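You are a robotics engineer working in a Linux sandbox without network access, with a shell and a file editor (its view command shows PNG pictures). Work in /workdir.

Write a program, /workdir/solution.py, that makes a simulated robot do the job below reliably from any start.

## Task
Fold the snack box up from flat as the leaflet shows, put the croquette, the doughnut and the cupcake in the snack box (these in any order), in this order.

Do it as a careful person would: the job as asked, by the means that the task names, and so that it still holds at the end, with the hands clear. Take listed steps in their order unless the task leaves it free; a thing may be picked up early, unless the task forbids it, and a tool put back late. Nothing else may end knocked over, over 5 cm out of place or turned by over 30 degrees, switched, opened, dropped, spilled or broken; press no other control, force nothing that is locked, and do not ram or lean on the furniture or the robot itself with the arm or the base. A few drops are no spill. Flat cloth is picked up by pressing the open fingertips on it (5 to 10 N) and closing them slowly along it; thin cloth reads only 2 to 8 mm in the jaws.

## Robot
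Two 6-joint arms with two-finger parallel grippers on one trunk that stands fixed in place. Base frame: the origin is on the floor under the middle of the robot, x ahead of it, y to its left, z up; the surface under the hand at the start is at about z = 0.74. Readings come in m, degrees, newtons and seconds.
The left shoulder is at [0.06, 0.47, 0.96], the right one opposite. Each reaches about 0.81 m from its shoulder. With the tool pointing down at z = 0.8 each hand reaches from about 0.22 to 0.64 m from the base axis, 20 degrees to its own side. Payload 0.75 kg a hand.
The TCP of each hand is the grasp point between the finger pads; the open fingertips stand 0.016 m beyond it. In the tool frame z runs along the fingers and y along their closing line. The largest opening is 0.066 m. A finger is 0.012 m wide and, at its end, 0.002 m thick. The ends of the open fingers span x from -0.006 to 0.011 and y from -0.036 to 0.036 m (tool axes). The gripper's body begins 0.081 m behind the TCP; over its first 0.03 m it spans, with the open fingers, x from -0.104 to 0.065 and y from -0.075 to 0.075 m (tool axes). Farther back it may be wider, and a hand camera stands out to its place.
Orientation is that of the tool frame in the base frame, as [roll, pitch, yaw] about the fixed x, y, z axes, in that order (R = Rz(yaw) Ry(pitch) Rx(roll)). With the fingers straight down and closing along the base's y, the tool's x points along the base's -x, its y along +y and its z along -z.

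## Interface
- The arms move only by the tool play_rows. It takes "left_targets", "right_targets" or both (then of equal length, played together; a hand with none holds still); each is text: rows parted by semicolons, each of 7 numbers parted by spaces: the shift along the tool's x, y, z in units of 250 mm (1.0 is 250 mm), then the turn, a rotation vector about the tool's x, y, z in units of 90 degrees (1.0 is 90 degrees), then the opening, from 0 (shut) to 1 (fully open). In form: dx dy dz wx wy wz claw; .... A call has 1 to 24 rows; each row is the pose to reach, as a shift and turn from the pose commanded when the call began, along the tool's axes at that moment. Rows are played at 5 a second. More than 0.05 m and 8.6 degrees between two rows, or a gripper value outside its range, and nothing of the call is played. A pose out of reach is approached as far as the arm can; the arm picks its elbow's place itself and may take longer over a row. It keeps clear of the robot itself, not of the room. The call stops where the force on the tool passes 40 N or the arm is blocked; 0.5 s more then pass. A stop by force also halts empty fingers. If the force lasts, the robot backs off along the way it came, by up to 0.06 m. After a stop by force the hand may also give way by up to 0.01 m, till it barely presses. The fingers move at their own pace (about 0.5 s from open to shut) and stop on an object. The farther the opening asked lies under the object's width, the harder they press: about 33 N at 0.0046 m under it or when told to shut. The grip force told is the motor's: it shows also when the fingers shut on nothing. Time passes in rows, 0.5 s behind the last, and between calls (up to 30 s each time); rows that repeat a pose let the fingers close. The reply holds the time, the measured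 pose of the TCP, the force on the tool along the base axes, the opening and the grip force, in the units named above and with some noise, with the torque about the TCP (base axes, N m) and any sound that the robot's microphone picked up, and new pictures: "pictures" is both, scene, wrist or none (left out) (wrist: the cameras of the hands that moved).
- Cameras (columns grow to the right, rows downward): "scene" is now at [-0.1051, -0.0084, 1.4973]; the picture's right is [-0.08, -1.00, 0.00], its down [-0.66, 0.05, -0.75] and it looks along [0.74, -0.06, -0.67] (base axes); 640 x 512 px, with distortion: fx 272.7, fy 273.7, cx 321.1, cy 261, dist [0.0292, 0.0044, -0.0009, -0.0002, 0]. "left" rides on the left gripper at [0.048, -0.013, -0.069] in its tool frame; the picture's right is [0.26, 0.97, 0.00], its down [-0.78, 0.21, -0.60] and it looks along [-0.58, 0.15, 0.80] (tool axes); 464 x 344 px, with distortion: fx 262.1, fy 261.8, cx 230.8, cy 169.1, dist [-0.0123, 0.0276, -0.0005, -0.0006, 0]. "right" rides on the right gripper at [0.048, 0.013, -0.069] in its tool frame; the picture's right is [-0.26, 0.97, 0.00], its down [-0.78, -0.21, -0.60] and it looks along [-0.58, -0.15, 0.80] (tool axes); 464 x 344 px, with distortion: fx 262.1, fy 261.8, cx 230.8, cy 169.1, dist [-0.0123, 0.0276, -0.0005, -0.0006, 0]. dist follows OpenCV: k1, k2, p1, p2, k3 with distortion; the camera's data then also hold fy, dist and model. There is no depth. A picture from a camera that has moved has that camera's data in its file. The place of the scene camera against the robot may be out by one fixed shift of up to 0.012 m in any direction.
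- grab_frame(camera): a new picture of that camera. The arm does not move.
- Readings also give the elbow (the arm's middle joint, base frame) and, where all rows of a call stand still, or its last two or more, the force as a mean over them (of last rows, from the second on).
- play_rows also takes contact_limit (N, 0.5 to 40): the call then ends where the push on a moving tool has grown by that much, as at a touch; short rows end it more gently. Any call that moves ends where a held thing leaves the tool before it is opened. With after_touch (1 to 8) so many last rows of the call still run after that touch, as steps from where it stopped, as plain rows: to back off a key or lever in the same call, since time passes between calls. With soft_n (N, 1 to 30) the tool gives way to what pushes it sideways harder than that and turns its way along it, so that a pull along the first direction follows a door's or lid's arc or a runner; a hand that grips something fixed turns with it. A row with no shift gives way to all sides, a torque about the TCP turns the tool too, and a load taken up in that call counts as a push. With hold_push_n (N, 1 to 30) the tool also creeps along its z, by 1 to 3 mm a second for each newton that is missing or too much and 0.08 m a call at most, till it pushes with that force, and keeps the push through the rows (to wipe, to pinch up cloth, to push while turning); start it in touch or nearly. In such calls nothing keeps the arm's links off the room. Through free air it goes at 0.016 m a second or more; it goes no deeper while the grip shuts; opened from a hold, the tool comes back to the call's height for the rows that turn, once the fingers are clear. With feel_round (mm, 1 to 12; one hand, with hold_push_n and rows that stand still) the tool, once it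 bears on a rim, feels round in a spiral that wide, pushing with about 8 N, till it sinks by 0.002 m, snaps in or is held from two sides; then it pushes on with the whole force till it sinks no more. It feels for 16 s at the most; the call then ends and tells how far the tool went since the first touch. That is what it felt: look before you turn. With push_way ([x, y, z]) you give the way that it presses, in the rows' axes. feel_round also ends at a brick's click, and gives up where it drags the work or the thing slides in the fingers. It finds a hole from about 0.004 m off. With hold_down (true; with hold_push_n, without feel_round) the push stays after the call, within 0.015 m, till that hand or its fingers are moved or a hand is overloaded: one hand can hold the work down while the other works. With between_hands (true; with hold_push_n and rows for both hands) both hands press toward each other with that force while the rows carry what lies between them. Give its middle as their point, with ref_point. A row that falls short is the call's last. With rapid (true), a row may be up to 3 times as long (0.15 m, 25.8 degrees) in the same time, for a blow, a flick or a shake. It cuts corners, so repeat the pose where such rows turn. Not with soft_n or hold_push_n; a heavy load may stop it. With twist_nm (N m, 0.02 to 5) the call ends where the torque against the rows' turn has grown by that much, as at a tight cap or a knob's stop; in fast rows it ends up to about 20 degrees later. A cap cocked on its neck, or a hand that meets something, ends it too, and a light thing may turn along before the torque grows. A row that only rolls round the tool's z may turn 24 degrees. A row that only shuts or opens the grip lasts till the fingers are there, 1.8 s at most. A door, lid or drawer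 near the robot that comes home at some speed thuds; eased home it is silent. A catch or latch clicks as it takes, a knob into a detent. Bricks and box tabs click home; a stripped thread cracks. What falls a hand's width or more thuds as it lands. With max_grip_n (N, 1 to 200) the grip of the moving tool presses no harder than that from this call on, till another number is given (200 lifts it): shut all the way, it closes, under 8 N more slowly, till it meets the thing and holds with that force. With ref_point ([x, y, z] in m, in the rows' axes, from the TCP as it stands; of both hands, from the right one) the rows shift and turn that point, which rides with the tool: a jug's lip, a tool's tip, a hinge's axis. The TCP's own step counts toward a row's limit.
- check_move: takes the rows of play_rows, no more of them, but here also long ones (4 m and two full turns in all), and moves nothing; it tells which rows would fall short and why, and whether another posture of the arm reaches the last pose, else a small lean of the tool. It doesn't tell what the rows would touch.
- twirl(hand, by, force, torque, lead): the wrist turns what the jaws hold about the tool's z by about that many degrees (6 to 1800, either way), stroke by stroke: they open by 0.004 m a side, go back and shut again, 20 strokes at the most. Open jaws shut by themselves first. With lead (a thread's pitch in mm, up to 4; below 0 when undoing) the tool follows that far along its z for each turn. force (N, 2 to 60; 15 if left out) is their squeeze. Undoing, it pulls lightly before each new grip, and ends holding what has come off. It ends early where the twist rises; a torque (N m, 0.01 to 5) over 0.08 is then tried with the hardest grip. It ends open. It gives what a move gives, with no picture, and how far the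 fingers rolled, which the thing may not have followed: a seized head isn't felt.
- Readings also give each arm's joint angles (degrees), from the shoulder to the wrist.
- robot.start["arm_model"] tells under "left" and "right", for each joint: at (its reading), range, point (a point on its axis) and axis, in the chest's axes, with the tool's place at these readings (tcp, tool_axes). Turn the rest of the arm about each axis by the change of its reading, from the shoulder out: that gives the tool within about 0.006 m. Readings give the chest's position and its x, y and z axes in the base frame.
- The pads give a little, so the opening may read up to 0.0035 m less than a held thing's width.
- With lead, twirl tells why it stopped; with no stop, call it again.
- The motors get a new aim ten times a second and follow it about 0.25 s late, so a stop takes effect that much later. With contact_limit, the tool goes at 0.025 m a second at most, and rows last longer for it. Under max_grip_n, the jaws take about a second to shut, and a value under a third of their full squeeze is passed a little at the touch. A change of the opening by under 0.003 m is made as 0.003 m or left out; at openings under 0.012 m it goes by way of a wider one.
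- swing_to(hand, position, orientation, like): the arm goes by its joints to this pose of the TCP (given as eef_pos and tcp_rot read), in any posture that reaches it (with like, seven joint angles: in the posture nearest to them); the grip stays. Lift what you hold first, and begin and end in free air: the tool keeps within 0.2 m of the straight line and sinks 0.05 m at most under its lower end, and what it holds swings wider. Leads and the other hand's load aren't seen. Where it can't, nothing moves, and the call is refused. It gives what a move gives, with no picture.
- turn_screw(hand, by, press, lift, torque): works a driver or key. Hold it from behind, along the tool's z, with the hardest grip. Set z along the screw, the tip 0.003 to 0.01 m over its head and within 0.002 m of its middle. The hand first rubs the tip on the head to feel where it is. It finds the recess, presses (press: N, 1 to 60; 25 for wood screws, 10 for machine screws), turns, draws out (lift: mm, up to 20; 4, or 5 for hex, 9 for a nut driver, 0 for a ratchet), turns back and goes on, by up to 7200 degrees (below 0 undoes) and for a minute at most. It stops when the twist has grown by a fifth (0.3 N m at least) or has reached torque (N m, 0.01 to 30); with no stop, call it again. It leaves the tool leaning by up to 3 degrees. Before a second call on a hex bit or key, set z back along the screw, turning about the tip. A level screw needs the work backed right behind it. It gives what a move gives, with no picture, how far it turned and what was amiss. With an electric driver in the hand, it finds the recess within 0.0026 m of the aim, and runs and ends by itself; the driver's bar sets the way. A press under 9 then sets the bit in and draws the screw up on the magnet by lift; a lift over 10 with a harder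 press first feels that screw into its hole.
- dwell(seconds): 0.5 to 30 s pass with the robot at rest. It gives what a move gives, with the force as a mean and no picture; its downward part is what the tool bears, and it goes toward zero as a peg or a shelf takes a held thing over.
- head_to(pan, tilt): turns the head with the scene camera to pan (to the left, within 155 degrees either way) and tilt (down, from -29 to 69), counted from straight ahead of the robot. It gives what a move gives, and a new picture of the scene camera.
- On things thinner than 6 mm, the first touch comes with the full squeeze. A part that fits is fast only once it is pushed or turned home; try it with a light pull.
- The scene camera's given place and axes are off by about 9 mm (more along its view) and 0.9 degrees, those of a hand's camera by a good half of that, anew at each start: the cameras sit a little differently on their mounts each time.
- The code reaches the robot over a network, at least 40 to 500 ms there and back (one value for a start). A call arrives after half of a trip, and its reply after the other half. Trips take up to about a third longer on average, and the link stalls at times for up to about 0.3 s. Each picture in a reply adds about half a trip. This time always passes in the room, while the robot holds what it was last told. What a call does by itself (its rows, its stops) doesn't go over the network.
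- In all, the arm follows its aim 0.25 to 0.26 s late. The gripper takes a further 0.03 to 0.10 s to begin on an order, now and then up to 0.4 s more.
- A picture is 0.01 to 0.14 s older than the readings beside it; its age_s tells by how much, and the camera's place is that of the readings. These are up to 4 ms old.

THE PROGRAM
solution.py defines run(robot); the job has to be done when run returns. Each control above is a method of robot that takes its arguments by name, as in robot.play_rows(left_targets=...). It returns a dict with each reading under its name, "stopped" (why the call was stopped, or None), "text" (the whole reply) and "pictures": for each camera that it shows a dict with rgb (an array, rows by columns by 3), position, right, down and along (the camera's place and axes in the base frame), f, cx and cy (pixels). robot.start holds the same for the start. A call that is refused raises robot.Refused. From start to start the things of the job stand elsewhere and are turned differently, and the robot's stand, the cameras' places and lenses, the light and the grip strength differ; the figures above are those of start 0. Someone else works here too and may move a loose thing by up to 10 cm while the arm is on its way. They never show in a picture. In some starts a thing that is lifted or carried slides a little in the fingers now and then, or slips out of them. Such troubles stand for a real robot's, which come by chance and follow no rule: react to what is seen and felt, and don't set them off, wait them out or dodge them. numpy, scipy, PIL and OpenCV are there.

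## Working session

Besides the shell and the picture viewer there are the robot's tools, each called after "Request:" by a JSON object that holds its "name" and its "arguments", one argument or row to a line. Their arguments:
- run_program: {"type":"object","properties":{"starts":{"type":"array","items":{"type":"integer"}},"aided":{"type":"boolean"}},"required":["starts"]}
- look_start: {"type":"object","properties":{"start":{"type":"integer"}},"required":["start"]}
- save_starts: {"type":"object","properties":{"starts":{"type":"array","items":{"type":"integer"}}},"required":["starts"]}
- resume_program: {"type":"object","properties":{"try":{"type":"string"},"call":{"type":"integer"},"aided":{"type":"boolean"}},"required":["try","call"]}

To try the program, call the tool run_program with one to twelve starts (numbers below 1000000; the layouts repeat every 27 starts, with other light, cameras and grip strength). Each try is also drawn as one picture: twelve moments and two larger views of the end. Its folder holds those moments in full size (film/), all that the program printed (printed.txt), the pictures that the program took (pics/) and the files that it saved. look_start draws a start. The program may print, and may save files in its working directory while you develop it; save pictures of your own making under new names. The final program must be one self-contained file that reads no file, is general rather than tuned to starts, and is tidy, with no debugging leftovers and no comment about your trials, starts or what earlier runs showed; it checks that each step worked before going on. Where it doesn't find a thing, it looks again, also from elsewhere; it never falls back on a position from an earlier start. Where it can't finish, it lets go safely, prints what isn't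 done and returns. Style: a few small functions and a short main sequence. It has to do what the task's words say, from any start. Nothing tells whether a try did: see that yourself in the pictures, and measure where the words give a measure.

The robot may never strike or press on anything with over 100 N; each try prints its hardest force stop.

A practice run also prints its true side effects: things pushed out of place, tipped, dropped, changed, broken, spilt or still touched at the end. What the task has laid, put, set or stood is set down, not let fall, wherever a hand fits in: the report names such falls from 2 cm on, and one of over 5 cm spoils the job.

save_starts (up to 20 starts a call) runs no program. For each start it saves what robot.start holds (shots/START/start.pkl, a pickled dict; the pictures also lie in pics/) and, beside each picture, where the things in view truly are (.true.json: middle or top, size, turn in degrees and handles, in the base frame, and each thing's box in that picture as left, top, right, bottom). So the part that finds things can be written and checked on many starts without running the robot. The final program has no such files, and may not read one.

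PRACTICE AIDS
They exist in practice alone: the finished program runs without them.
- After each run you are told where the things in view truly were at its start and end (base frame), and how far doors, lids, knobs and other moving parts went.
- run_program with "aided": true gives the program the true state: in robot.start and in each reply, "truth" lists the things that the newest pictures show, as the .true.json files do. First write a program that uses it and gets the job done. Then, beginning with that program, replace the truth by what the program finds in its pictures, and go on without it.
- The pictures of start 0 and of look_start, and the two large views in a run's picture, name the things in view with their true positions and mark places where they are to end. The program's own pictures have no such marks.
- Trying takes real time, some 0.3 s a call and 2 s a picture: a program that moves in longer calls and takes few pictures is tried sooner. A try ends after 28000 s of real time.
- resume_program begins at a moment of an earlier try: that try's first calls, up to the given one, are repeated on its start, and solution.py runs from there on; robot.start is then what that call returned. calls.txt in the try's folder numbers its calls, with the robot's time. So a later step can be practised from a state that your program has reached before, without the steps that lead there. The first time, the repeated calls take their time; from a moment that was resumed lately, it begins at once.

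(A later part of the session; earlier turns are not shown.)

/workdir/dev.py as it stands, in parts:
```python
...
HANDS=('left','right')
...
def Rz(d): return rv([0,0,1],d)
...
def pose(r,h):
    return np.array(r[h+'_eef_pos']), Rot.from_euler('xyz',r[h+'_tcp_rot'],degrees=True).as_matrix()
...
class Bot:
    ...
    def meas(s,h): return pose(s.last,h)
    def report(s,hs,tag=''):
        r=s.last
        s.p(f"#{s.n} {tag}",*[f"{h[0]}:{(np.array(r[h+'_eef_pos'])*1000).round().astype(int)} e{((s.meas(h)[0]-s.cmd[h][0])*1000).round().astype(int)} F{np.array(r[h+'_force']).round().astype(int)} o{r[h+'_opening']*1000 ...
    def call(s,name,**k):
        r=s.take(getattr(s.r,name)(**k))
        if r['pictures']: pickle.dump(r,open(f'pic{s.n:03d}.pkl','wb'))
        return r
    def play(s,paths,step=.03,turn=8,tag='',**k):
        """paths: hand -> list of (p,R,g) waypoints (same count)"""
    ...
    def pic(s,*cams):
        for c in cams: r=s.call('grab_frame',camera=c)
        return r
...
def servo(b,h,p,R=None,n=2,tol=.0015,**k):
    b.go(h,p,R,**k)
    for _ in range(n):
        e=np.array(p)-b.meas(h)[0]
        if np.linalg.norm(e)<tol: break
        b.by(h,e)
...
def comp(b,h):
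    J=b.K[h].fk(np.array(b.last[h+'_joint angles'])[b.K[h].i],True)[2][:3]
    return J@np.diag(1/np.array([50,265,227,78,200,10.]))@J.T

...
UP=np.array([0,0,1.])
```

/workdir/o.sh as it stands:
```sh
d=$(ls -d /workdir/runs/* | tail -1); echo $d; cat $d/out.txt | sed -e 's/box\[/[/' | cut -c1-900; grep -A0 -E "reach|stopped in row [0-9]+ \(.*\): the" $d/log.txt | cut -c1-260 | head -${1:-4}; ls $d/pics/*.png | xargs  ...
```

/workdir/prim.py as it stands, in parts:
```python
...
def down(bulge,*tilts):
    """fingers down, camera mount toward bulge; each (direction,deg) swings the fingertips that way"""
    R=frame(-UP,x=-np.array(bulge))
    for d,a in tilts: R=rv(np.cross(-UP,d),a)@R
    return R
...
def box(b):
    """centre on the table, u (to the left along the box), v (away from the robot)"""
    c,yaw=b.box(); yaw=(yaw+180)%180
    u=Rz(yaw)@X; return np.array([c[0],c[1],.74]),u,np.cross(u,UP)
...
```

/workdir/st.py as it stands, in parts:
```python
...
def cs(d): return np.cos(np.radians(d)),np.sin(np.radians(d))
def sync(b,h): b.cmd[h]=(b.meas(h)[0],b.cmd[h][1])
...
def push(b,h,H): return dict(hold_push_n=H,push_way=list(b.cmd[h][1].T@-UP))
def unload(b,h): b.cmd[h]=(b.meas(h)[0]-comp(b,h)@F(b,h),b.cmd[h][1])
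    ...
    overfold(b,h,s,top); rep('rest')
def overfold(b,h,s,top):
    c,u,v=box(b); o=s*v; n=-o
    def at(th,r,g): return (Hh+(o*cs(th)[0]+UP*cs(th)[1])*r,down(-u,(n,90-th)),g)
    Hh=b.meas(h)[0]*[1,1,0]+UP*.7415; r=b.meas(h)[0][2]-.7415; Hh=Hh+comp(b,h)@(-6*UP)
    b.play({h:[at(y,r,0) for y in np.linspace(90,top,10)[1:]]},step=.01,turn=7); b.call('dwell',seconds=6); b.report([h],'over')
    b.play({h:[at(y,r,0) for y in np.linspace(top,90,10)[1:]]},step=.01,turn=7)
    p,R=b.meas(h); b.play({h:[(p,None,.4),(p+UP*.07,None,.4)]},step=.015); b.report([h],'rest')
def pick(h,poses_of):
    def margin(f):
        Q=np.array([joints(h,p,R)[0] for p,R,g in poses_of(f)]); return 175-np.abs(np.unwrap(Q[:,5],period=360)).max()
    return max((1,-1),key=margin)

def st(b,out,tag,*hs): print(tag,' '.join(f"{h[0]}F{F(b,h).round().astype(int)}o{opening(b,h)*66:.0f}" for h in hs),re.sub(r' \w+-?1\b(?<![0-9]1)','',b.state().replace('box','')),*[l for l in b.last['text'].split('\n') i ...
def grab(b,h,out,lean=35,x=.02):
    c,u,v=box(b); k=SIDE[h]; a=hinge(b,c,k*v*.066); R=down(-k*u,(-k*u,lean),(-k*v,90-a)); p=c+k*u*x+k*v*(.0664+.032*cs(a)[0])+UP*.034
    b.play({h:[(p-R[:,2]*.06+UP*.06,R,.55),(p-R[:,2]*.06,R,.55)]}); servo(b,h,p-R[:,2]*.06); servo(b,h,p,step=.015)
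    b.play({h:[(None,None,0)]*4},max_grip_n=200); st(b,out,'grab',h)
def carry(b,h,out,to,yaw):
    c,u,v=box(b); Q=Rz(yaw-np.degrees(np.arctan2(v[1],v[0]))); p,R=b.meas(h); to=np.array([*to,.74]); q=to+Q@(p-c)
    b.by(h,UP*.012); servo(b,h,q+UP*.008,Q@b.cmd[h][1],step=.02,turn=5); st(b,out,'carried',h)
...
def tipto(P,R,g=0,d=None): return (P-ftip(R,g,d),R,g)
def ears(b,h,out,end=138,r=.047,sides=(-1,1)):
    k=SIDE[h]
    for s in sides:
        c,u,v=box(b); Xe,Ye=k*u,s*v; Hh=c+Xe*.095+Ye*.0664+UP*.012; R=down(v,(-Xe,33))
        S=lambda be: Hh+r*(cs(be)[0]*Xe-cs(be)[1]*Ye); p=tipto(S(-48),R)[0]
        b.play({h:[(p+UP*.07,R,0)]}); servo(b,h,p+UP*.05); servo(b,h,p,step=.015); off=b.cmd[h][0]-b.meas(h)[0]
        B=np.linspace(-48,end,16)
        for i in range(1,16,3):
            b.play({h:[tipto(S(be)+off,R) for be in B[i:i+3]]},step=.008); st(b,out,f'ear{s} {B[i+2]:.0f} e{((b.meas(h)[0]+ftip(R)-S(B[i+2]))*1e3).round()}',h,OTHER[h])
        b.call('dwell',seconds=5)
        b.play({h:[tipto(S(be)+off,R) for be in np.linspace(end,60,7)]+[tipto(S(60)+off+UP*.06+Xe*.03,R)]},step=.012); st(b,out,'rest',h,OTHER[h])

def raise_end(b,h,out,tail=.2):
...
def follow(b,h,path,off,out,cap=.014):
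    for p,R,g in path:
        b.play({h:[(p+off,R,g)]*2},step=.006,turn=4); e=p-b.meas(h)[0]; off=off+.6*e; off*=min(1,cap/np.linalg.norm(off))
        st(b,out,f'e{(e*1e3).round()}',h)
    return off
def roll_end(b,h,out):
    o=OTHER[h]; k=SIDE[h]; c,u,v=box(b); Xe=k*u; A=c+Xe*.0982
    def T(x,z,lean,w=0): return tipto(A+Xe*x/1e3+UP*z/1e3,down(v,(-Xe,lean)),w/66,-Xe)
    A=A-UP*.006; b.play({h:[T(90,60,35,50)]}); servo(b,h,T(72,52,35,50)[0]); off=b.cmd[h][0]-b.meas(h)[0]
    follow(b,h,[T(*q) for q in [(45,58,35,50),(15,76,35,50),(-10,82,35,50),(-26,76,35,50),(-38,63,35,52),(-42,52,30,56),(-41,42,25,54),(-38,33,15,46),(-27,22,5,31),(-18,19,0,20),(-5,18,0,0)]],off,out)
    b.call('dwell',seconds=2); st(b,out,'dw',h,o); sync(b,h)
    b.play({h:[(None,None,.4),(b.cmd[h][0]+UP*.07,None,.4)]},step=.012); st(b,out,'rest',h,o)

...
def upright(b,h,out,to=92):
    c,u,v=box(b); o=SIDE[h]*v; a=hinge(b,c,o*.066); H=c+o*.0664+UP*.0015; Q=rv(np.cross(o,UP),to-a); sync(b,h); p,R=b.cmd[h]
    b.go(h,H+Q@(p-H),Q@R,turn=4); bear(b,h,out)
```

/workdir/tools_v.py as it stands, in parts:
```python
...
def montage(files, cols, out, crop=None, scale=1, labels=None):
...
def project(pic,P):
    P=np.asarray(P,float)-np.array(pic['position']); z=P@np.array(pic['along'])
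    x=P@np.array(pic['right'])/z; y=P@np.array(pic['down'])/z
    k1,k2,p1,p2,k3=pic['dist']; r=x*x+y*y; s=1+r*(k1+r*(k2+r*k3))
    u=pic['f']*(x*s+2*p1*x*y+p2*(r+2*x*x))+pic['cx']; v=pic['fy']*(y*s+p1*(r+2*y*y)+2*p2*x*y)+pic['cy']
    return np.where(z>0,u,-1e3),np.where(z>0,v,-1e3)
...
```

View /workdir/v/a.png

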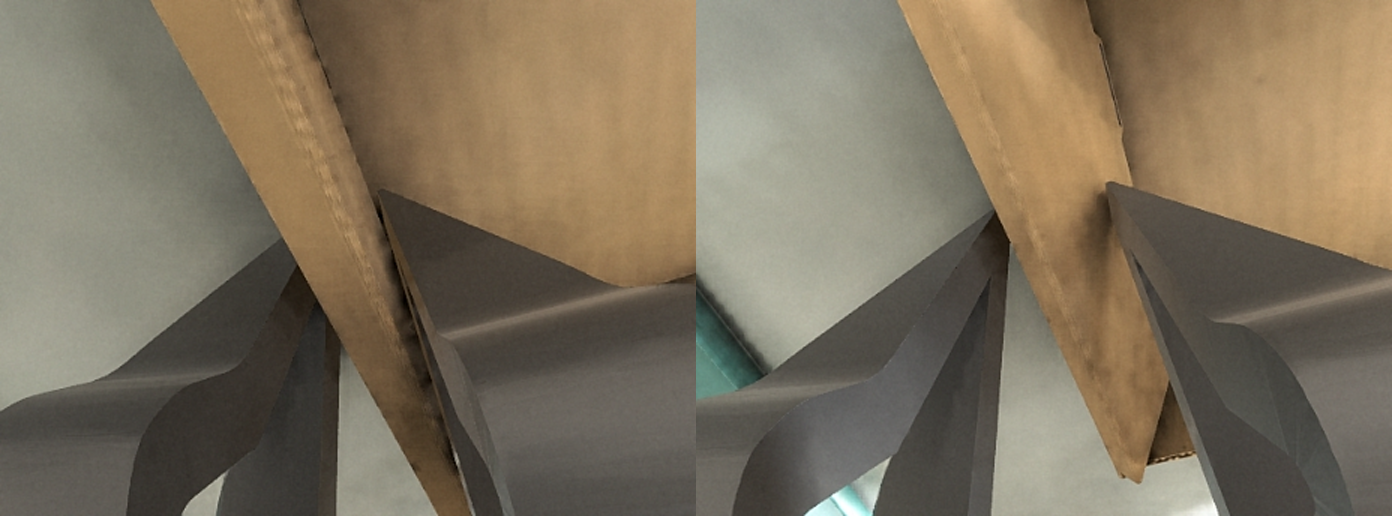

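```bash
cd /workdir
python3 - <<'E'
s=open('st.py').read()
a=s.index("def overfold"); z=s.index("def pick")
new='''def overfold(b,h,s,top,out=None):
    c,u,v=box(b); o=s*v; n=-o; d=lambda th: o*cs(th)[0]+UP*cs(th)[1]
    def at(th,r,g): return (Hh+d(th)*r,down(-u,(n,90-th)),g)
    Hh=b.meas(h)[0]*[1,1,0]+UP*.7415; r=b.meas(h)[0][2]-.7415; Hh=Hh+comp(b,h)@(-6*UP)
    b.play({h:[at(y,r,0) for y in np.linspace(90,135,8)[1:]]},step=.01,turn=7); st(b,out,f'r{r:.3f}',h)
    def on(th,tool,w,z=None): R=down(-u,(n,90-tool)); P=Hh+d(th)*(r-.016)+(0 if z is None else UP*(z-d(th)[2]*(r-.016))); return tipto(P,R,w/66,o)
    z=d(135)[2]*(r-.016)
    for q in [(140,130,10),(150,120,20),(160,110,28),(163,107,30),(163,107,30)]:
        p,R,g=on(*q,z); p=p+UP*(dz if q[0]>140 else 0); z0=p[2]
        b.play({h:[(p,R,g)]*4},turn=4,**push(b,h,13)); dz=0; st(b,out,f'{q} {b.meas(h)[0]}',h)
    b.play({h:[(None,None,None)]*20},**push(b,h,13)); st(b,out,'held',h); sync(b,h)
    b.play({h:[on(th,100,30) for th in (140,120,100,80)]+[(on(80,90,30)[0]+UP*.06,down(-u),.45)]},step=.01); st(b,out,'rest',h)
'''
open('st.py','w').write(s[:a]+new+s[z:])
E
cat runs/044_start16/solution.py; cat runs/046_start16/solution.py; cat runs/043_start16/solution.py
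```

```text
import sys; sys.path.insert(0,'/workdir')
from st import *
def run(robot):
    b=Bot(robot); b.both=False; out=open('out.txt','w'); h='left'; b.g[h]=0
    b.pic('scene'); overfold(b,h,-1,136)
    for e in (1,-1):
        for s in (1,-1):
            b.go(h,[.3,.45,.95]); b.pic('scene')
            ear(b,h,e,s,out)
    b.go(h,[.3,.45,.95]); b.pic('scene')
import sys; sys.path.insert(0,'/workdir')
from st import *
def run(robot):
    b=Bot(robot); out=open('out.txt','w'); b.g={'left':0,'right':0}
    b.pic('scene'); bear(b,'left',out)
    ears(b,'right',out,sides=(-1,)); raise_end(b,'right',out); b.pic('scene'); roll_end(b,'right',out); b.pic('scene')
import sys; sys.path.insert(0,'/workdir')
from st import *
def run(robot):
    b=Bot(robot); b.both=False; out=open('out.txt','w'); h='left'
    b.play({'left':[([.3,.3,.95],down(-Y),1)],'right':[([.33,-.25,.95],down(-Y),0)]})
    b.pic('scene')
    drag(b,h,[.44,.26,0])
    wall(b,h,1,out)
    wall(b,h,-1,out)
    b.go(h,[.3,.45,.95]); b.pic('scene')
```

```bash
cd /workdir; sed -i "s/st(b,out,'held',h); sync(b,h)/st(b,out,'held',h); unload(b,h)/" st.py; cat runs/047_start16/solution.py; cat > solution.py <<'E'
import sys; sys.path.insert(0,'/workdir')
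from st import *
def run(robot):
    b=Bot(robot); out=open('out.txt','w'); b.g={'left':0,'right':0}; h='left'
    b.pic('scene'); overfold(b,h,-1,135,out); b.pic('scene')
    grab(b,h,out); carry(b,h,out,(.385,.10),0); b.pic('scene'); upright(b,h,out,86)
    ears(b,'right',out,end=145); b.pic('scene')
E
sed -i 's/for i in range(1,16,3):/for i in range(1,16,5):/; s/B\[i:i+3\]/B[i:i+5]/; s/B\[i+2\]/B[i+4]/g' st.py; python3 fake.py 16 | tail
```

```text
import sys; sys.path.insert(0,'/workdir')
from st import *
def run(robot):
    b=Bot(robot); out=open('out.txt','w'); b.g={'left':0,'right':0}
    b.pic('scene'); letgo(b,'left'); grab(b,'left',out); carry(b,'left',out,[.38,.095],0); bear(b,'left',out)
    raise_end(b,'right',out); b.pic('scene'); roll_end(b,'right',out); b.pic('scene')
call 3 left [ 37  60  11  17 130 -51] spare-2
call 13 left [ 20  59  41  44 123 -46] spare21
call 36 right [56 70 34 20 48 52] spare12
call 38 right [56 70 34 20 48 52] spare12
fake ok
```

Request:
{"name": "resume_program", "arguments": {
  "try": "043_start16",
  "call": 159,
  "aided": true
}}

```text
start 16: the program ran to its end; ended at 326 s after 49 calls; force stops 0; side effects: snack box front is still touched; picture: runs/057_start16/film.png
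truly, at the start (base frame, m): snack box middle [0.371, 0.198, 0.741], turned 84.0 degrees; croquette middle [0.377, -0.23, 0.759], turned 78.0 degrees; snack box inside top [0.367, 0.199, 0.743], turned 84.0 degrees; doughnut middle [0.46, -0.247, 0.756], turned 78.0 degrees; cupcake middle [0.546, -0.265, 0.763], turned 78.0 degrees; snack box left outer wall middle [0.357, 0.077, 0.741], turned to 0.0 degrees (shut 90.0, open 0.0); snack box back wall middle [0.281, 0.209, 0.741], turned to 0.0 degrees (shut 90.0, open 0.0); snack box left back ear middle [0.268, 0.085, 0.741], turned to 0.0 degrees (shut 90.0, open 0.0); snack box left wall top middle [0.354, 0.05, 0.741], turned to 0.0 degrees (shut 90.0, open 0.0); snack box left inner wall middle [0.351, 0.023, 0.741], turned to 0.0 degrees (shut 90.0, open 0.0); snack box front wall middle [0.461, 0.188, 0.741], turned to 0.0 degrees (shut 90.0, open 0.0); snack box left front ear middle [0.446, 0.065, 0.741], turned to 0.0 degrees (shut 90.0, open 0.0); snack box right outer wall middle [0.385, 0.32, 0.741], turned to 0.0 degrees (shut 90.0, open 0.0); snack box right back ear middle [0.296, 0.332, 0.741], turned to 0.0 degrees (shut 90.0, open 0.0); cake tray middle [0.46, -0.247, 0.746], turned 78.0 degrees; snack box right wall top middle [0.388, 0.347, 0.741], turned to 0.0 degrees (shut 90.0, open 0.0)
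truly, at the end (base frame, m): snack box middle [0.393, 0.101, 0.742], turned 89.0 degrees; croquette middle [0.377, -0.23, 0.759], turned 78.0 degrees; snack box inside top [0.389, 0.101, 0.743], turned 89.0 degrees; doughnut middle [0.46, -0.247, 0.756], turned 78.0 degrees; cupcake middle [0.546, -0.265, 0.763], turned 78.0 degrees; snack box front wall middle [0.46, 0.1, 0.766], turned to 89.1 degrees (shut 90.0, open 0.0); snack box left front ear middle [0.429, 0.011, 0.765], turned to 100.4 degrees (shut 90.0, open 0.0); snack box left wall top middle [0.39, -0.049, 0.742], turned to -0.1 degrees (shut 90.0, open 0.0); snack box left inner wall middle [0.39, -0.076, 0.742], turned to -0.1 degrees (shut 90.0, open 0.0); snack box right front ear middle [0.461, 0.224, 0.764], turned to 1.2 degrees (shut 90.0, open 0.0); snack box left outer wall middle [0.391, -0.021, 0.742], turned to 0.1 degrees (shut 90.0, open 0.0); snack box right outer wall middle [0.395, 0.224, 0.742], turned to 0.9 degrees (shut 90.0, open 0.0); snack box left back ear middle [0.308, -0.022, 0.757], turned to -1.5 degrees (shut 90.0, open 0.0); snack box right wall top middle [0.395, 0.251, 0.742], turned to -0.1 degrees (shut 90.0, open 0.0); snack box back wall middle [0.309, 0.102, 0.759], turned to 46.1 degrees (shut 90.0, open 0.0); snack box right inner wall middle [0.396, 0.278, 0.743], turned to -0.1 degrees (shut 90.0, open 0.0)
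truly, parts that move: snack box left outer wall turns from 90 (shut) to 0 (open) degrees: 0 at the start, 0 to 0.8 on the way, 0.1 at the end; snack box back wall turns from 90 (shut) to 0 (open) degrees: 0 at the start, 0 to 133.9 on the way, 46.1 at the end; snack box left back ear turns from 90 (shut) to 0 (open) degrees: 0 at the start, -2.5 to 0.8 on the way, -1.5 at the end; snack box left wall top turns from 90 (shut) to 0 (open) degrees: 0 at the start, -0.1 to 0 on the way, -0.1 at the end; snack box left inner wall turns from 90 (shut) to 0 (open) degrees: 0 at the start, -0.1 to 0 on the way, -0.1 at the end; snack box front wall turns from 90 (shut) to 0 (open) degrees: 0 at the start, 0 to 143.2 on the way, 89.1 at the end; snack box left front ear turns from 90 (shut) to 0 (open) degrees: 0 at the start, -14.2 to 170.7 on the way, 100.4 at the end; snack box right outer wall turns from 90 (shut) to 0 (open) degrees: 0 at the start, 0 to 1 on the way, 0.9 at the end
```

```bash
cd /workdir; ./o.sh
```

```text
/workdir/runs/057_start16
r0.040 lF[ 2 -2 20]o2 [0.433, 0.198, 0.741] y75 t0 F74 B134
(140, 130, 10) [0.391 0.206 0.761] lF[-2  1 16]o9 [0.445, 0.196, 0.741] y75 t0 F70 B119
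(150, 120, 20) [0.394 0.204 0.764] lF[-4  1 16]o19 [0.455, 0.192, 0.741] y76 t0 F70 B98 rfe4
(160, 110, 28) [0.398 0.202 0.764] lF[-4  3 15]o26 [0.465, 0.191, 0.741] y78 t0 F70 B82 rfe5
(163, 107, 30) [0.399 0.201 0.764] lF[-2  2 14]o29 [0.468, 0.19, 0.741] y79 t0 F70 B76 rfe5
(163, 107, 30) [0.399 0.201 0.764] lF[-4  1 15]o29 [0.468, 0.19, 0.741] y79 t0 F70 B76 rfe5
held lF[-4  2 15]o29 [0.469, 0.19, 0.741] y79 t0 F70 B76 rfe5
rest lF[ 3 -2 -1]o30 [0.46, 0.193, 0.741] y80 t0 F70 B65
grab lF[ 5 -2  0]o2 [0.456, 0.194, 0.742] y79 t0 F71 B65
carried lF[ 5 -2 -4]o2 [0.384, 0.102, 0.747] y89 t2 F70 B65
bear lF[-5  5 13]o2 [0.384, 0.1, 0.742] y89 t0 F88 B65
ear-1 16 e[-8. -0. -2.] rF[-2 -3  2]o0 lF[-2  5 10]o2 [0.392, 0.103, 0.742] y89 t0 F89 B46 lbe-2
ear-1 81 e[-4. -4. -3.] rF[-4 -3  2]o0 lF[-2  4 10]o2 [0.392, 0.103, 0.742] y89 t0 F89 B46 lbe-2
ear-1 145 e[-5. -4. -4.] rF[-3 -3  2]o0 lF[-1  4 10]o2 [0.392, 0.103, 0.742] y89 t0 F89 B46 lbe-2
rest rF[ 2  3 -2]o0 lF[-2  4 11]o2 [0.392, 0.102, 0.742] y89 t0 F89 B46 lbe-2
ear1 16 e[ 2. -3. -4.] rF[ 5  3 -2]o0 lF[-1  3 12]o2 [0.392, 0.102, 0.742] y89 t0 F89 B46 lfe7 lbe-2
ear1 81 e[ 0. -6.  2.] rF[-2 -3  0]o0 lF[-1  4 10]o2 [0.392, 0.102, 0.742] y89 t0 F89 B46 lfe67 lbe-2
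ear1 145 e[-1. -2.  6.] rF[-5 -6  2]o0 lF[ 0  2 10]o2 [0.393, 0.101, 0.742] y89 t0 F89 B46 lfe171 lbe-2
rest rF[ 3  2 -1]o0 lF[ 0  3 10]o2 [0.393, 0.101, 0.742] y89 t0 F89 B46 lfe100 lbe-2
193_scene.png 203_scene.png 215_scene.png 245_scene.png 
```

```bash
cd /workdir
python3 - <<'E'
s=open('st.py').read()
a=s.index("def overfold"); z=s.index("def pick")
new='''def overfold(b,h,s,top):
    c,u,v=box(b); o=s*v; n=-o
    def at(th,r,g): return (Hh+(o*cs(th)[0]+UP*cs(th)[1])*r,down(-u,(n,90-th)),g)
    Hh=b.meas(h)[0]*[1,1,0]+UP*.7415; r=b.meas(h)[0][2]-.7415; Hh=Hh+comp(b,h)@(-6*UP)
    b.play({h:[at(y,r,0) for y in np.linspace(90,top,10)[1:]]},step=.01,turn=7); b.call('dwell',seconds=6); b.report([h],'over')
    b.play({h:[at(y,r,0) for y in np.linspace(top,90,10)[1:]]},step=.01,turn=7)
    p,R=b.meas(h); b.play({h:[(p,None,.4),(p+UP*.07,None,.4)]},step=.015); b.report([h],'rest')
def flatten(b,h,out):
    c,u,v=box(b); o=-v; R=down(v,(u,35)); H=c+o*.0664-u*.03+UP*.0015
    T=lambda th,r=.036: tipto(H+(o*cs(th)[0]+UP*cs(th)[1])*r+o*.005*cs(th)[1],R)
    p=T(45,.045)[0]; b.play({h:[(p+UP*.07,R,0)]}); servo(b,h,p+UP*.04); servo(b,h,p,step=.015)
    follow(b,h,[T(a) for a in (70,95,120,140,158)],b.cmd[h][0]-b.meas(h)[0],out)
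    b.play({h:[(None,None,None)]*8},**push(b,h,12)); st(b,out,'flat',h); unload(b,h)
    b.play({h:[T(a) for a in (150,125,100,75)]+[(T(75)[0]+UP*.06,R,0)]},step=.012); st(b,out,'rest',h)
'''
open('st.py','w').write(s[:a]+new+s[z:])
E
cat > solution.py <<'E'
import sys; sys.path.insert(0,'/workdir')
from st import *
def run(robot):
    b=Bot(robot); out=open('out.txt','w'); b.g={'left':.4,'right':0}; h='left'
    b.pic('scene'); grab(b,h,out); carry(b,h,out,(.385,.10),0); b.pic('scene'); upright(b,h,out,88)
    flatten(b,'right',out); ears(b,'right',out,end=138); b.pic('scene'); upright(b,h,out,91); raise_end(b,'right',out); roll_end(b,'right',out); b.pic('scene','right')
E
python3 fake.py 16 | tail -4
```

```text
call 52 left [ 47  59 126 180 100  97] spare280
call 72 right [61 78 11  6 77 66] spare-3
call 73 right [61 78 11  5 80 67] spare-13
fake ok
```

Request:
{"name": "resume_program", "arguments": {
  "try": "044_start16",
  "call": 165,
  "aided": true
}}

```text
start 16: the program ran to its end; ended at 400 s after 88 calls; force stops 0; side effects: snack box front is still touched; snack box left inner is still touched; picture: runs/058_start16/film.png
truly, at the start (base frame, m): snack box middle [0.371, 0.198, 0.741], turned 84.0 degrees; croquette middle [0.377, -0.23, 0.759], turned 78.0 degrees; snack box inside top [0.367, 0.199, 0.743], turned 84.0 degrees; doughnut middle [0.46, -0.247, 0.756], turned 78.0 degrees; cupcake middle [0.546, -0.265, 0.763], turned 78.0 degrees; snack box left outer wall middle [0.357, 0.077, 0.741], turned to 0.0 degrees (shut 90.0, open 0.0); snack box back wall middle [0.281, 0.209, 0.741], turned to 0.0 degrees (shut 90.0, open 0.0); snack box left back ear middle [0.268, 0.085, 0.741], turned to 0.0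 degrees (shut 90.0, open 0.0); snack box left wall top middle [0.354, 0.05, 0.741], turned to 0.0 degrees (shut 90.0, open 0.0); snack box left inner wall middle [0.351, 0.023, 0.741], turned to 0.0 degrees (shut 90.0, open 0.0); snack box front wall middle [0.461, 0.188, 0.741], turned to 0.0 degrees (shut 90.0, open 0.0); snack box left front ear middle [0.446, 0.065, 0.741], turned to 0.0 degrees (shut 90.0, open 0.0); snack box right outer wall middle [0.385, 0.32, 0.741], turned to 0.0 degrees (shut 90.0, open 0.0); snack box right back ear middle [0.296, 0.332, 0.741], turned to 0.0 degrees (shut 90.0, open 0.0); cake tray middle [0.46, -0.247, 0.746], turned 78.0 degrees; snack box right wall top middle [0.388, 0.347, 0.741], turned to 0.0 degrees (shut 90.0, open 0.0)
truly, at the end (base frame, m): snack box middle [0.377, 0.093, 0.742], turned 86.0 degrees; croquette middle [0.377, -0.23, 0.759], turned 78.0 degrees; snack box inside top [0.373, 0.094, 0.743], turned 86.0 degrees; doughnut middle [0.46, -0.247, 0.756], turned 78.0 degrees; snack box front wall middle [0.443, 0.089, 0.766], turned to 91.1 degrees (shut 90.0, open 0.0); snack box left inner wall middle [0.372, 0.012, 0.794], turned to 74.2 degrees (shut 90.0, open 0.0); snack box left wall top middle [0.37, -0.013, 0.792], turned to 29.4 degrees (shut 90.0, open 0.0); snack box left outer wall middle [0.37, -0.009, 0.765], turned to 79.1 degrees (shut 90.0, open 0.0); snack box left front ear middle [0.408, 0.0, 0.764], turned to 96.7 degrees (shut 90.0, open 0.0); snack box right front ear middle [0.451, 0.213, 0.764], turned to -0.8 degrees (shut 90.0, open 0.0); snack box right outer wall middle [0.385, 0.216, 0.742], turned to 0.9 degrees (shut 90.0, open 0.0); snack box back wall middle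 [0.306, 0.098, 0.765], turned to 78.9 degrees (shut 90.0, open 0.0); snack box right wall top middle [0.387, 0.243, 0.742], turned to 1.3 degrees (shut 90.0, open 0.0); snack box right inner wall middle [0.388, 0.27, 0.744], turned to 0.7 degrees (shut 90.0, open 0.0); snack box right back ear middle [0.314, 0.222, 0.764], turned to -1.1 degrees (shut 90.0, open 0.0); snack box leaflet middle [0.695, 0.122, 0.873], turned -84.0 degrees
truly, parts that move: snack box left outer wall turns from 90 (shut) to 0 (open) degrees: 0 at the start, 0 to 91.8 on the way, 79.1 at the end; snack box back wall turns from 90 (shut) to 0 (open) degrees: 0 at the start, 0 to 135.3 on the way, 78.9 at the end; snack box left back ear turns from 90 (shut) to 0 (open) degrees: 0 at the start, -1.3 to 105.3 on the way, 87 at the end; snack box left wall top turns from 90 (shut) to 0 (open) degrees: 0 at the start, -0.1 to 58.2 on the way, 29.4 at the end; snack box left inner wall turns from 90 (shut) to 0 (open) degrees: 0 at the start, -0.1 to 118.2 on the way, 74.2 at the end; snack box front wall turns from 90 (shut) to 0 (open) degrees: 0 at the start, 0 to 143.2 on the way, 91.1 at the end; snack box left front ear turns from 90 (shut) to 0 (open) degrees: 0 at the start, -14.2 to 164.8 on the way, 96.7 at the end; snack box right outer wall turns from 90 (shut) to 0 (open) degrees: 0 at the start, 0 to 2.2 on the way, 0.9 at the end
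```

```bash
cd /workdir; ./o.sh;  grep -i "click\|sound" runs/058*/log.txt | cut -c1-300
```

```text
/workdir/runs/058_start16
grab lF[ 3 -1  0]o2 [0.427, 0.195, 0.742] y73 t0 F70 B79
carried lF[ 0  0 -2]o2 [0.374, 0.102, 0.744] y89 F70 B79
bear lF[-5  4 12]o2 [0.383, 0.097, 0.742] y90 t0 F89 B79
e[ 7. -2.  3.] rF[-4 -6  2]o0 [0.383, 0.097, 0.741] y90 t0 F89 B94
e[ 7. -2.  1.] rF[-4 -5  1]o0 [0.384, 0.097, 0.745] y90 t3 F92 B108
e[-5. -0. -2.] rF[-3 -4  1]o0 [0.384, 0.097, 0.742] y90 t0 F89 B81
e[-1.  0.  0.] rF[-3 -4  2]o0 [0.384, 0.097, 0.742] y90 t0 F89 B79
e[ 0. -0.  0.] rF[-3 -3  2]o0 [0.384, 0.097, 0.742] y90 t0 F89 B79
flat rF[ -6 -10  12]o0 [0.384, 0.097, 0.741] y89 t0 F89 B79
rest rF[ 0  0 -2]o0 [0.384, 0.097, 0.742] y89 t0 F89 B77
ear-1 14 e[-3.  2. -1.] rF[-2 -3  2]o0 lF[-2  3 11]o2 [0.384, 0.097, 0.742] y89 t0 F89 B86 lbe32
ear-1 76 e[ 4. -2. -1.] rF[-2 -3  2]o0 lF[-2  3 11]o2 [0.384, 0.096, 0.742] y89 t0 F89 B77 lbe29
ear-1 138 e[ 3. -2. -3.] rF[-2 -2  1]o0 lF[-1  2 11]o2 [0.385, 0.096, 0.742] y89 t0 F89 B77 lbe29
rest rF[ 3  3 -2]o0 lF[-2  2 12]o2 [0.385, 0.096, 0.742] y89 t0 F89 B77 lbe29
ear1 14 e[-0. -3. -9.] rF[ 4  3 -3]o0 lF[-1  2 11]o2 [0.385, 0.096, 0.742] y89 t0 F89 B77 lfe8 lbe29
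ear1 76 e[-0. -6. -3.] rF[-3 -4  0]o0 lF[-1  2 10]o2 [0.385, 0.096, 0.742] y89 t0 F90 B77 lfe61 lbe29
ear1 138 e[-1. -4.  0.] rF[-5 -5  2]o0 lF[-1  2 10]o2 [0.385, 0.096, 0.742] y89 t0 F89 B77 lfe164 lbe29
rest rF[ 3  2 -1]o0 lF[-2  2 11]o2 [0.385, 0.096, 0.742] y89 t0 F89 B77 lfe97 lbe29
bear lF[ 1  1 12]o2 [0.385, 0.096, 0.742] y89 t0 F91 B77 lfe97 lbe29
tilted rF[ 3  1 -1]o66 lF[-1 -1 -2]o2 [0.386, 0.1, 0.763] y89 t10 F80 B77 lfe97 lbe29 ro2
low rF[-2 -2  2]o66 lF[ 0  1 -2]o2 [0.387, 0.1, 0.764] y89 t11 F80 B77 lfe97 lbe29 ro2
down rF[ 1 -1 -2]o66 lF[-5  7 13]o2 [0.385, 0.101, 0.742] y89 t0 F91 B75 lfe97 lbe30 lo10 lt6 li6
bear lF[-2  4 11]o2 [0.385, 0.101, 0.742] y89 t0 F91 B75 lfe97 lbe30 lo10 lt6 li6
e[ 1.  8. 15.] rF[-1 -4 -3]o66 [0.385, 0.101, 0.742] y89 t0 F91 B70 lfe97 lbe32 lo14 lt10 li9
e[-3.  4.  9.] rF[ 0 -4 -2]o66 [0.385, 0.101, 0.743] y89 F92 B58 lfe97 lbe46 lo31 lt10 li8
e[-3.  3. -0.] rF[ 0 -3 -2]o66 [0.385, 0.101, 0.742] y89 t0 F91 B56 lfe97 lbe65 lo53 lt8 li6
e[-3. -1. -9.] rF[-2 -6  0]o66 [0.385, 0.101, 0.742] y89 t0 F91 B56 lfe97 lbe78 lo72 lt7 li6
e[-1. -2. -5.] rF[-2 -5  0]o66 [0.385, 0.101, 0.741] y89 t0 F91 B56 lfe97 lbe86 lo84 lt7 li5
e[-1.  2. -2.] rF[-4 -8  2]o66 [0.385, 0.101, 0.741] y89 t0 F91 B57 lfe97 lbe93 lo91 lt7 li5
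rest rF[ 3  2 -1]o66 lF[-3  5 12]o2 [0.385, 0.101, 0.742] y89 t0 F91 B63 lfe97 lbe64 lo46
e[-3.  4.  1.] rF[-2 -3  2]o50 [0.386, 0.101, 0.742] y89 t0 F91 B63 lfe97 lbe68 lo52 lt2 li2
e[-2.  3.  2.] rF[-2 -4  1]o50 [0.386, 0.1, 0.742] y89 t0 F91 B63 lfe97 lbe81 lo73 lt3 li2
e[-1.  2.  1.] rF[-2 -4  1]o50 [0.386, 0.1, 0.742] y89 t0 F91 B63 lfe97 lbe90 lo90 lt4 li4
e[-4.  3.  1.] rF[-2 -7  2]o50 [0.386, 0.1, 0.742] y89 t0 F91 B64 lfe107 lbe96 lo91 lt19 li13
e[-4.  1. -1.] rF[-3 -8  3]o52 [0.386, 0.1, 0.741] y89 t0 F91 B71 lfe110 lbe103 lo91 lt47 li13
e[-6.  1. -6.] rF[-3 -8  6]o56 [0.386, 0.1, 0.741] y89 t0 F91 B75 lfe112 lbe105 lo91 lt58 li15
e[-9. -1. -8.] rF[-1 -8 10]o53 [0.386, 0.1, 0.741] y89 t0 F91 B76 lfe117 lbe105 lo92 lt48 li42
e[-15.  -1. -15.] rF[ 0 -8 15]o46 [0.386, 0.1, 0.741] y89 t0 F91 B77 lfe126 lbe105 lo92 lt45 li50
e[-20.  -2. -21.] rF[ 3 -5 18]o33 [0.386, 0.1, 0.741] y89 t0 F92 B78 lfe121 lbe94 lo91 lt33 li83
e[-21.  -4. -24.] rF[ 3 -4 17]o30 [0.386, 0.1, 0.741] y89 t0 F92 B78 lfe116 lbe95 lo91 lt22 li98
e[-21.  -5. -25.] rF[ 9  5 20]o27 [0.386, 0.1, 0.741] y89 t0 F92 B78 lfe110 lbe91 lo91 lt8 li115
dw rF[ 8  0 22]o25 lF[-2  4 12]o2 [0.386, 0.1, 0.741] y89 t0 F92 B78 lfe108 lbe91 lo91 lt7 li118
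rest rF[ 0 -1 -1]o26 lF[-3  1 11]o2 [0.377, 0.093, 0.742] y86 t0 F91 B79 lfe97 lbe87 lo80 lt29 li75
201_scene.png 215_scene.png 255_scene.png 294_scene.png 295_right.png 
```

```bash
cd /workdir
python3 -c "
from tools_v import *
montage([f'shots/{i}/pics/000_left.png' for i in range(25)],5,'v/a.png',scale=.6,labels=list(range(25)))"
```

```text
(no output)
```

View /workdir/v/a.png

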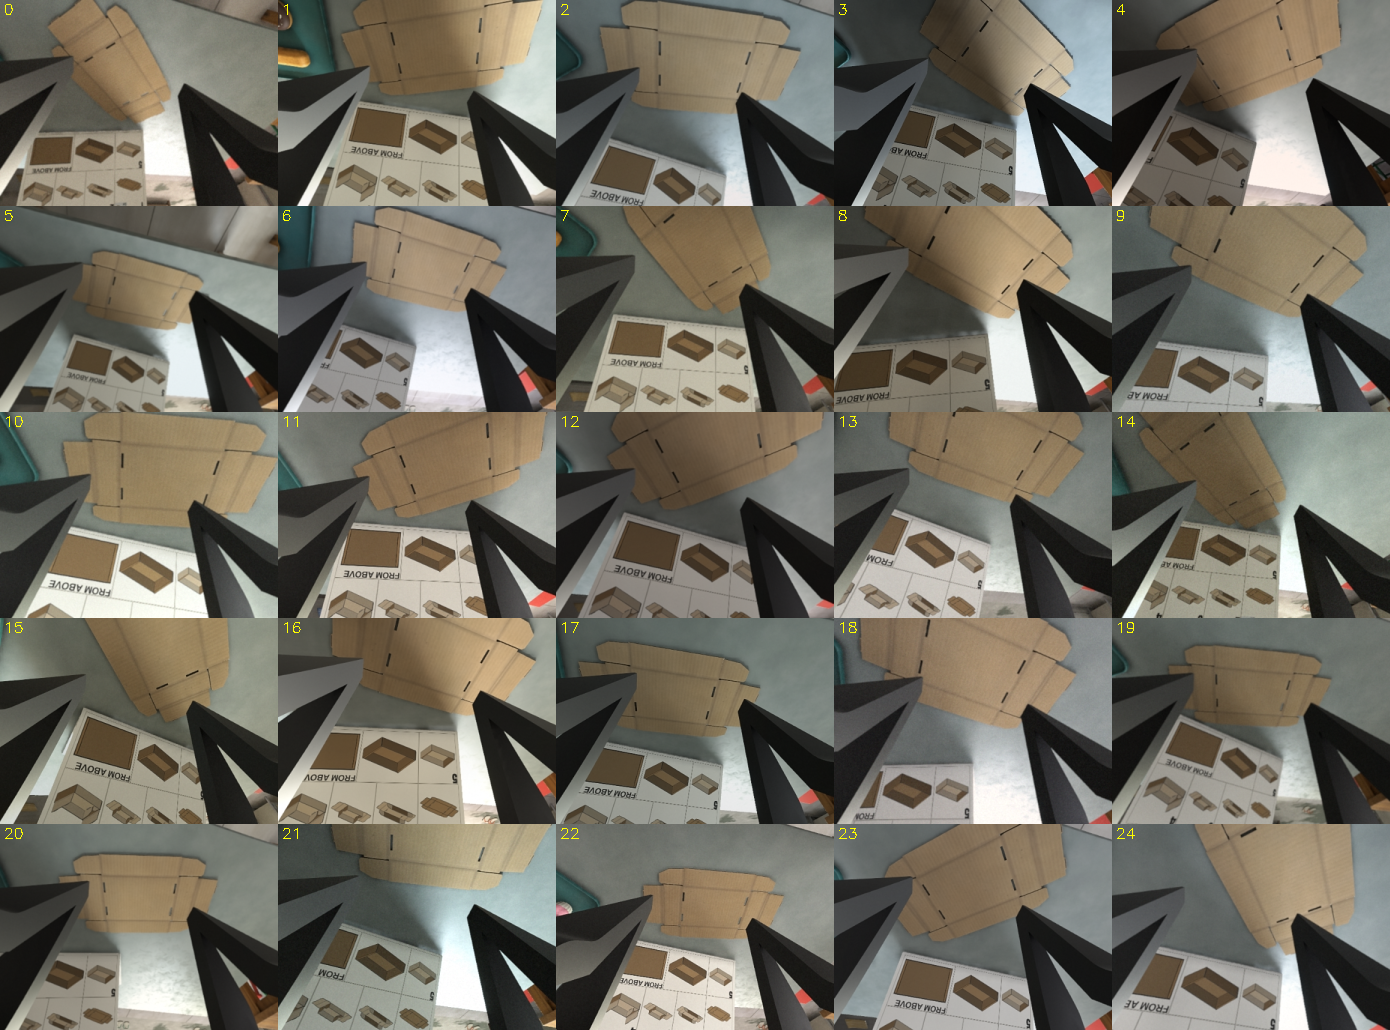

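```bash
cd /workdir; cat > /tmp/t.py <<'E'
import sys; sys.path.insert(0,'/workdir')
from tools_v import *; import pickle,json
from dev import Rz
def rect(n,cam):
    s=pickle.load(open(f'shots/{n}/start.pkl','rb')); p=s['pictures'][cam]
    T={t['name']:t for t in json.load(open(f'shots/{n}/pics/000_scene.true.json'))['things']}; b=T['snack box']
    X,Y=np.meshgrid(np.arange(-230,230,.35),np.arange(140,-140,-.35)); P=np.dstack([X,Y,0*X])/1e3@Rz(b['yaw']).T+[*b['centre'][:2],.743]
    u,v=project(p,P); im=cv2.remap(np.ascontiguousarray(p['rgb'][...,::-1]),u.astype('f4'),v.astype('f4'),cv2.INTER_CUBIC); return im
s=pickle.load(open('shots/10/start.pkl','rb')); print({k:(v if k!='rgb' else v.shape) for k,v in s['pictures']['left'].items()})
cv2.imwrite('v/a.png',rect(10,'left'))
E
python3 /tmp/t.py
```

```text
{'position': array([0.332, 0.164, 1.045]), 'right': array([-0.255,  0.967,  0.016]), 'down': array([0.786, 0.198, 0.586]), 'along': array([ 0.563,  0.162, -0.81 ]), 'f': 262.1, 'cx': 230.8, 'cy': 169.1, 'fy': 261.8, 'dist': array([-0.012,  0.028, -0.001, -0.001,  0.   ]), 'model': 'radial', 'age_s': 0.03, 'rgb': (344, 464, 3)}
```

View /workdir/v/a.png

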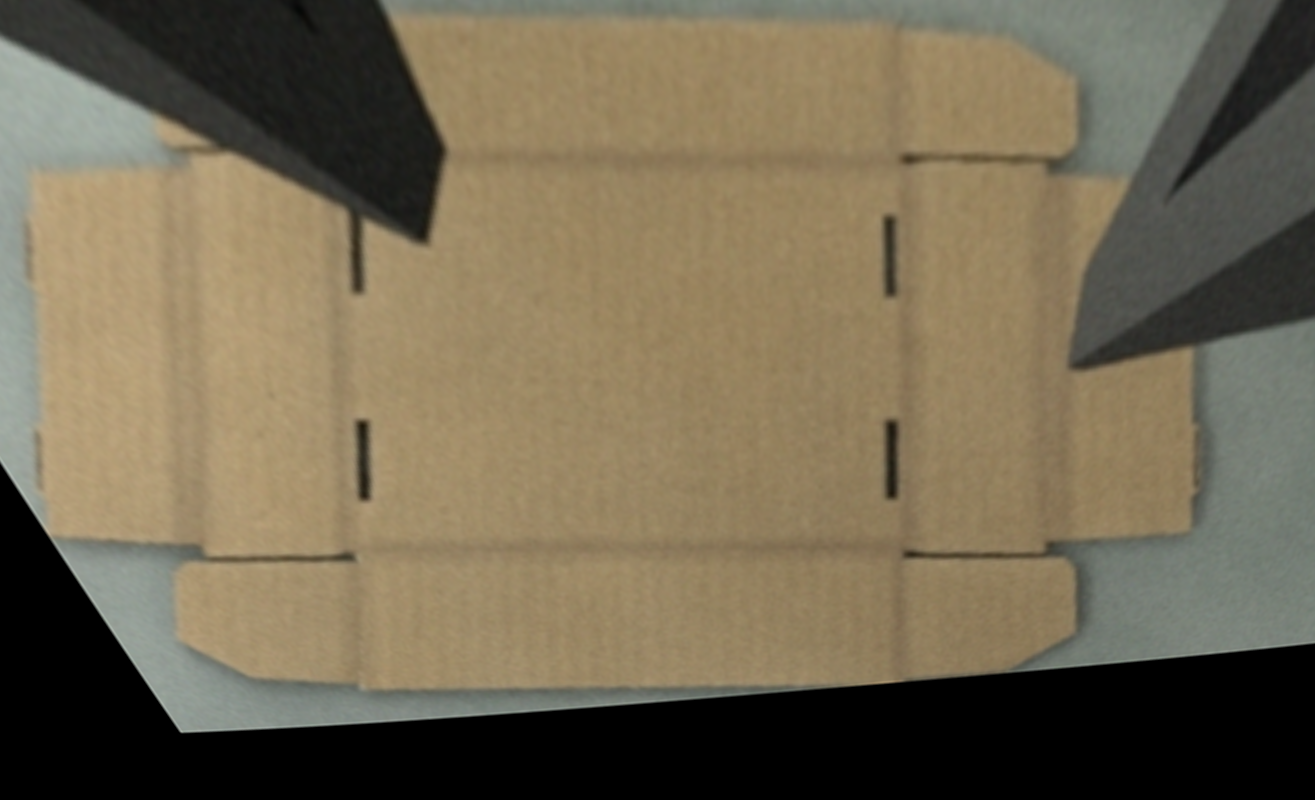

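```bash
cd /workdir; cat > /tmp/t.py <<'E'
import sys; sys.path.insert(0,'/workdir')
from tools_v import *; import pickle,json
from dev import *
s=pickle.load(open('shots/9/start.pkl','rb')); ims=[]
for h in HANDS:
    p=s['pictures'][h]; im=(255*(p['rgb'][...,::-1]/255.)**.55).astype('u1'); im=cv2.resize(im,None,fx=1.5,fy=1.5,interpolation=cv2.INTER_CUBIC)
    t,R=pose(s,h); print(R.T@(p['position']-t),R.T@p['right'],R.T@p['down'],R.T@p['along'])
    for x in (-.006,.011):
        for y in (-.033,.033):
            u,v=project(p,t+R@[x,y,.016]); cv2.circle(im,(int(u*1.5),int(v*1.5)),3,(0,0,255),-1)
    ims.append(im)
cv2.imwrite('v/a.png',np.hstack(ims))
E
python3 /tmp/t.py
```

```text
[ 0.049 -0.013 -0.069] [0.256 0.967 0.001] [-0.776  0.206 -0.596] [-0.576  0.152  0.803]
[ 0.048  0.013 -0.069] [-0.256  0.967  0.002] [-0.776 -0.205 -0.596] [-0.576 -0.154  0.803]
```

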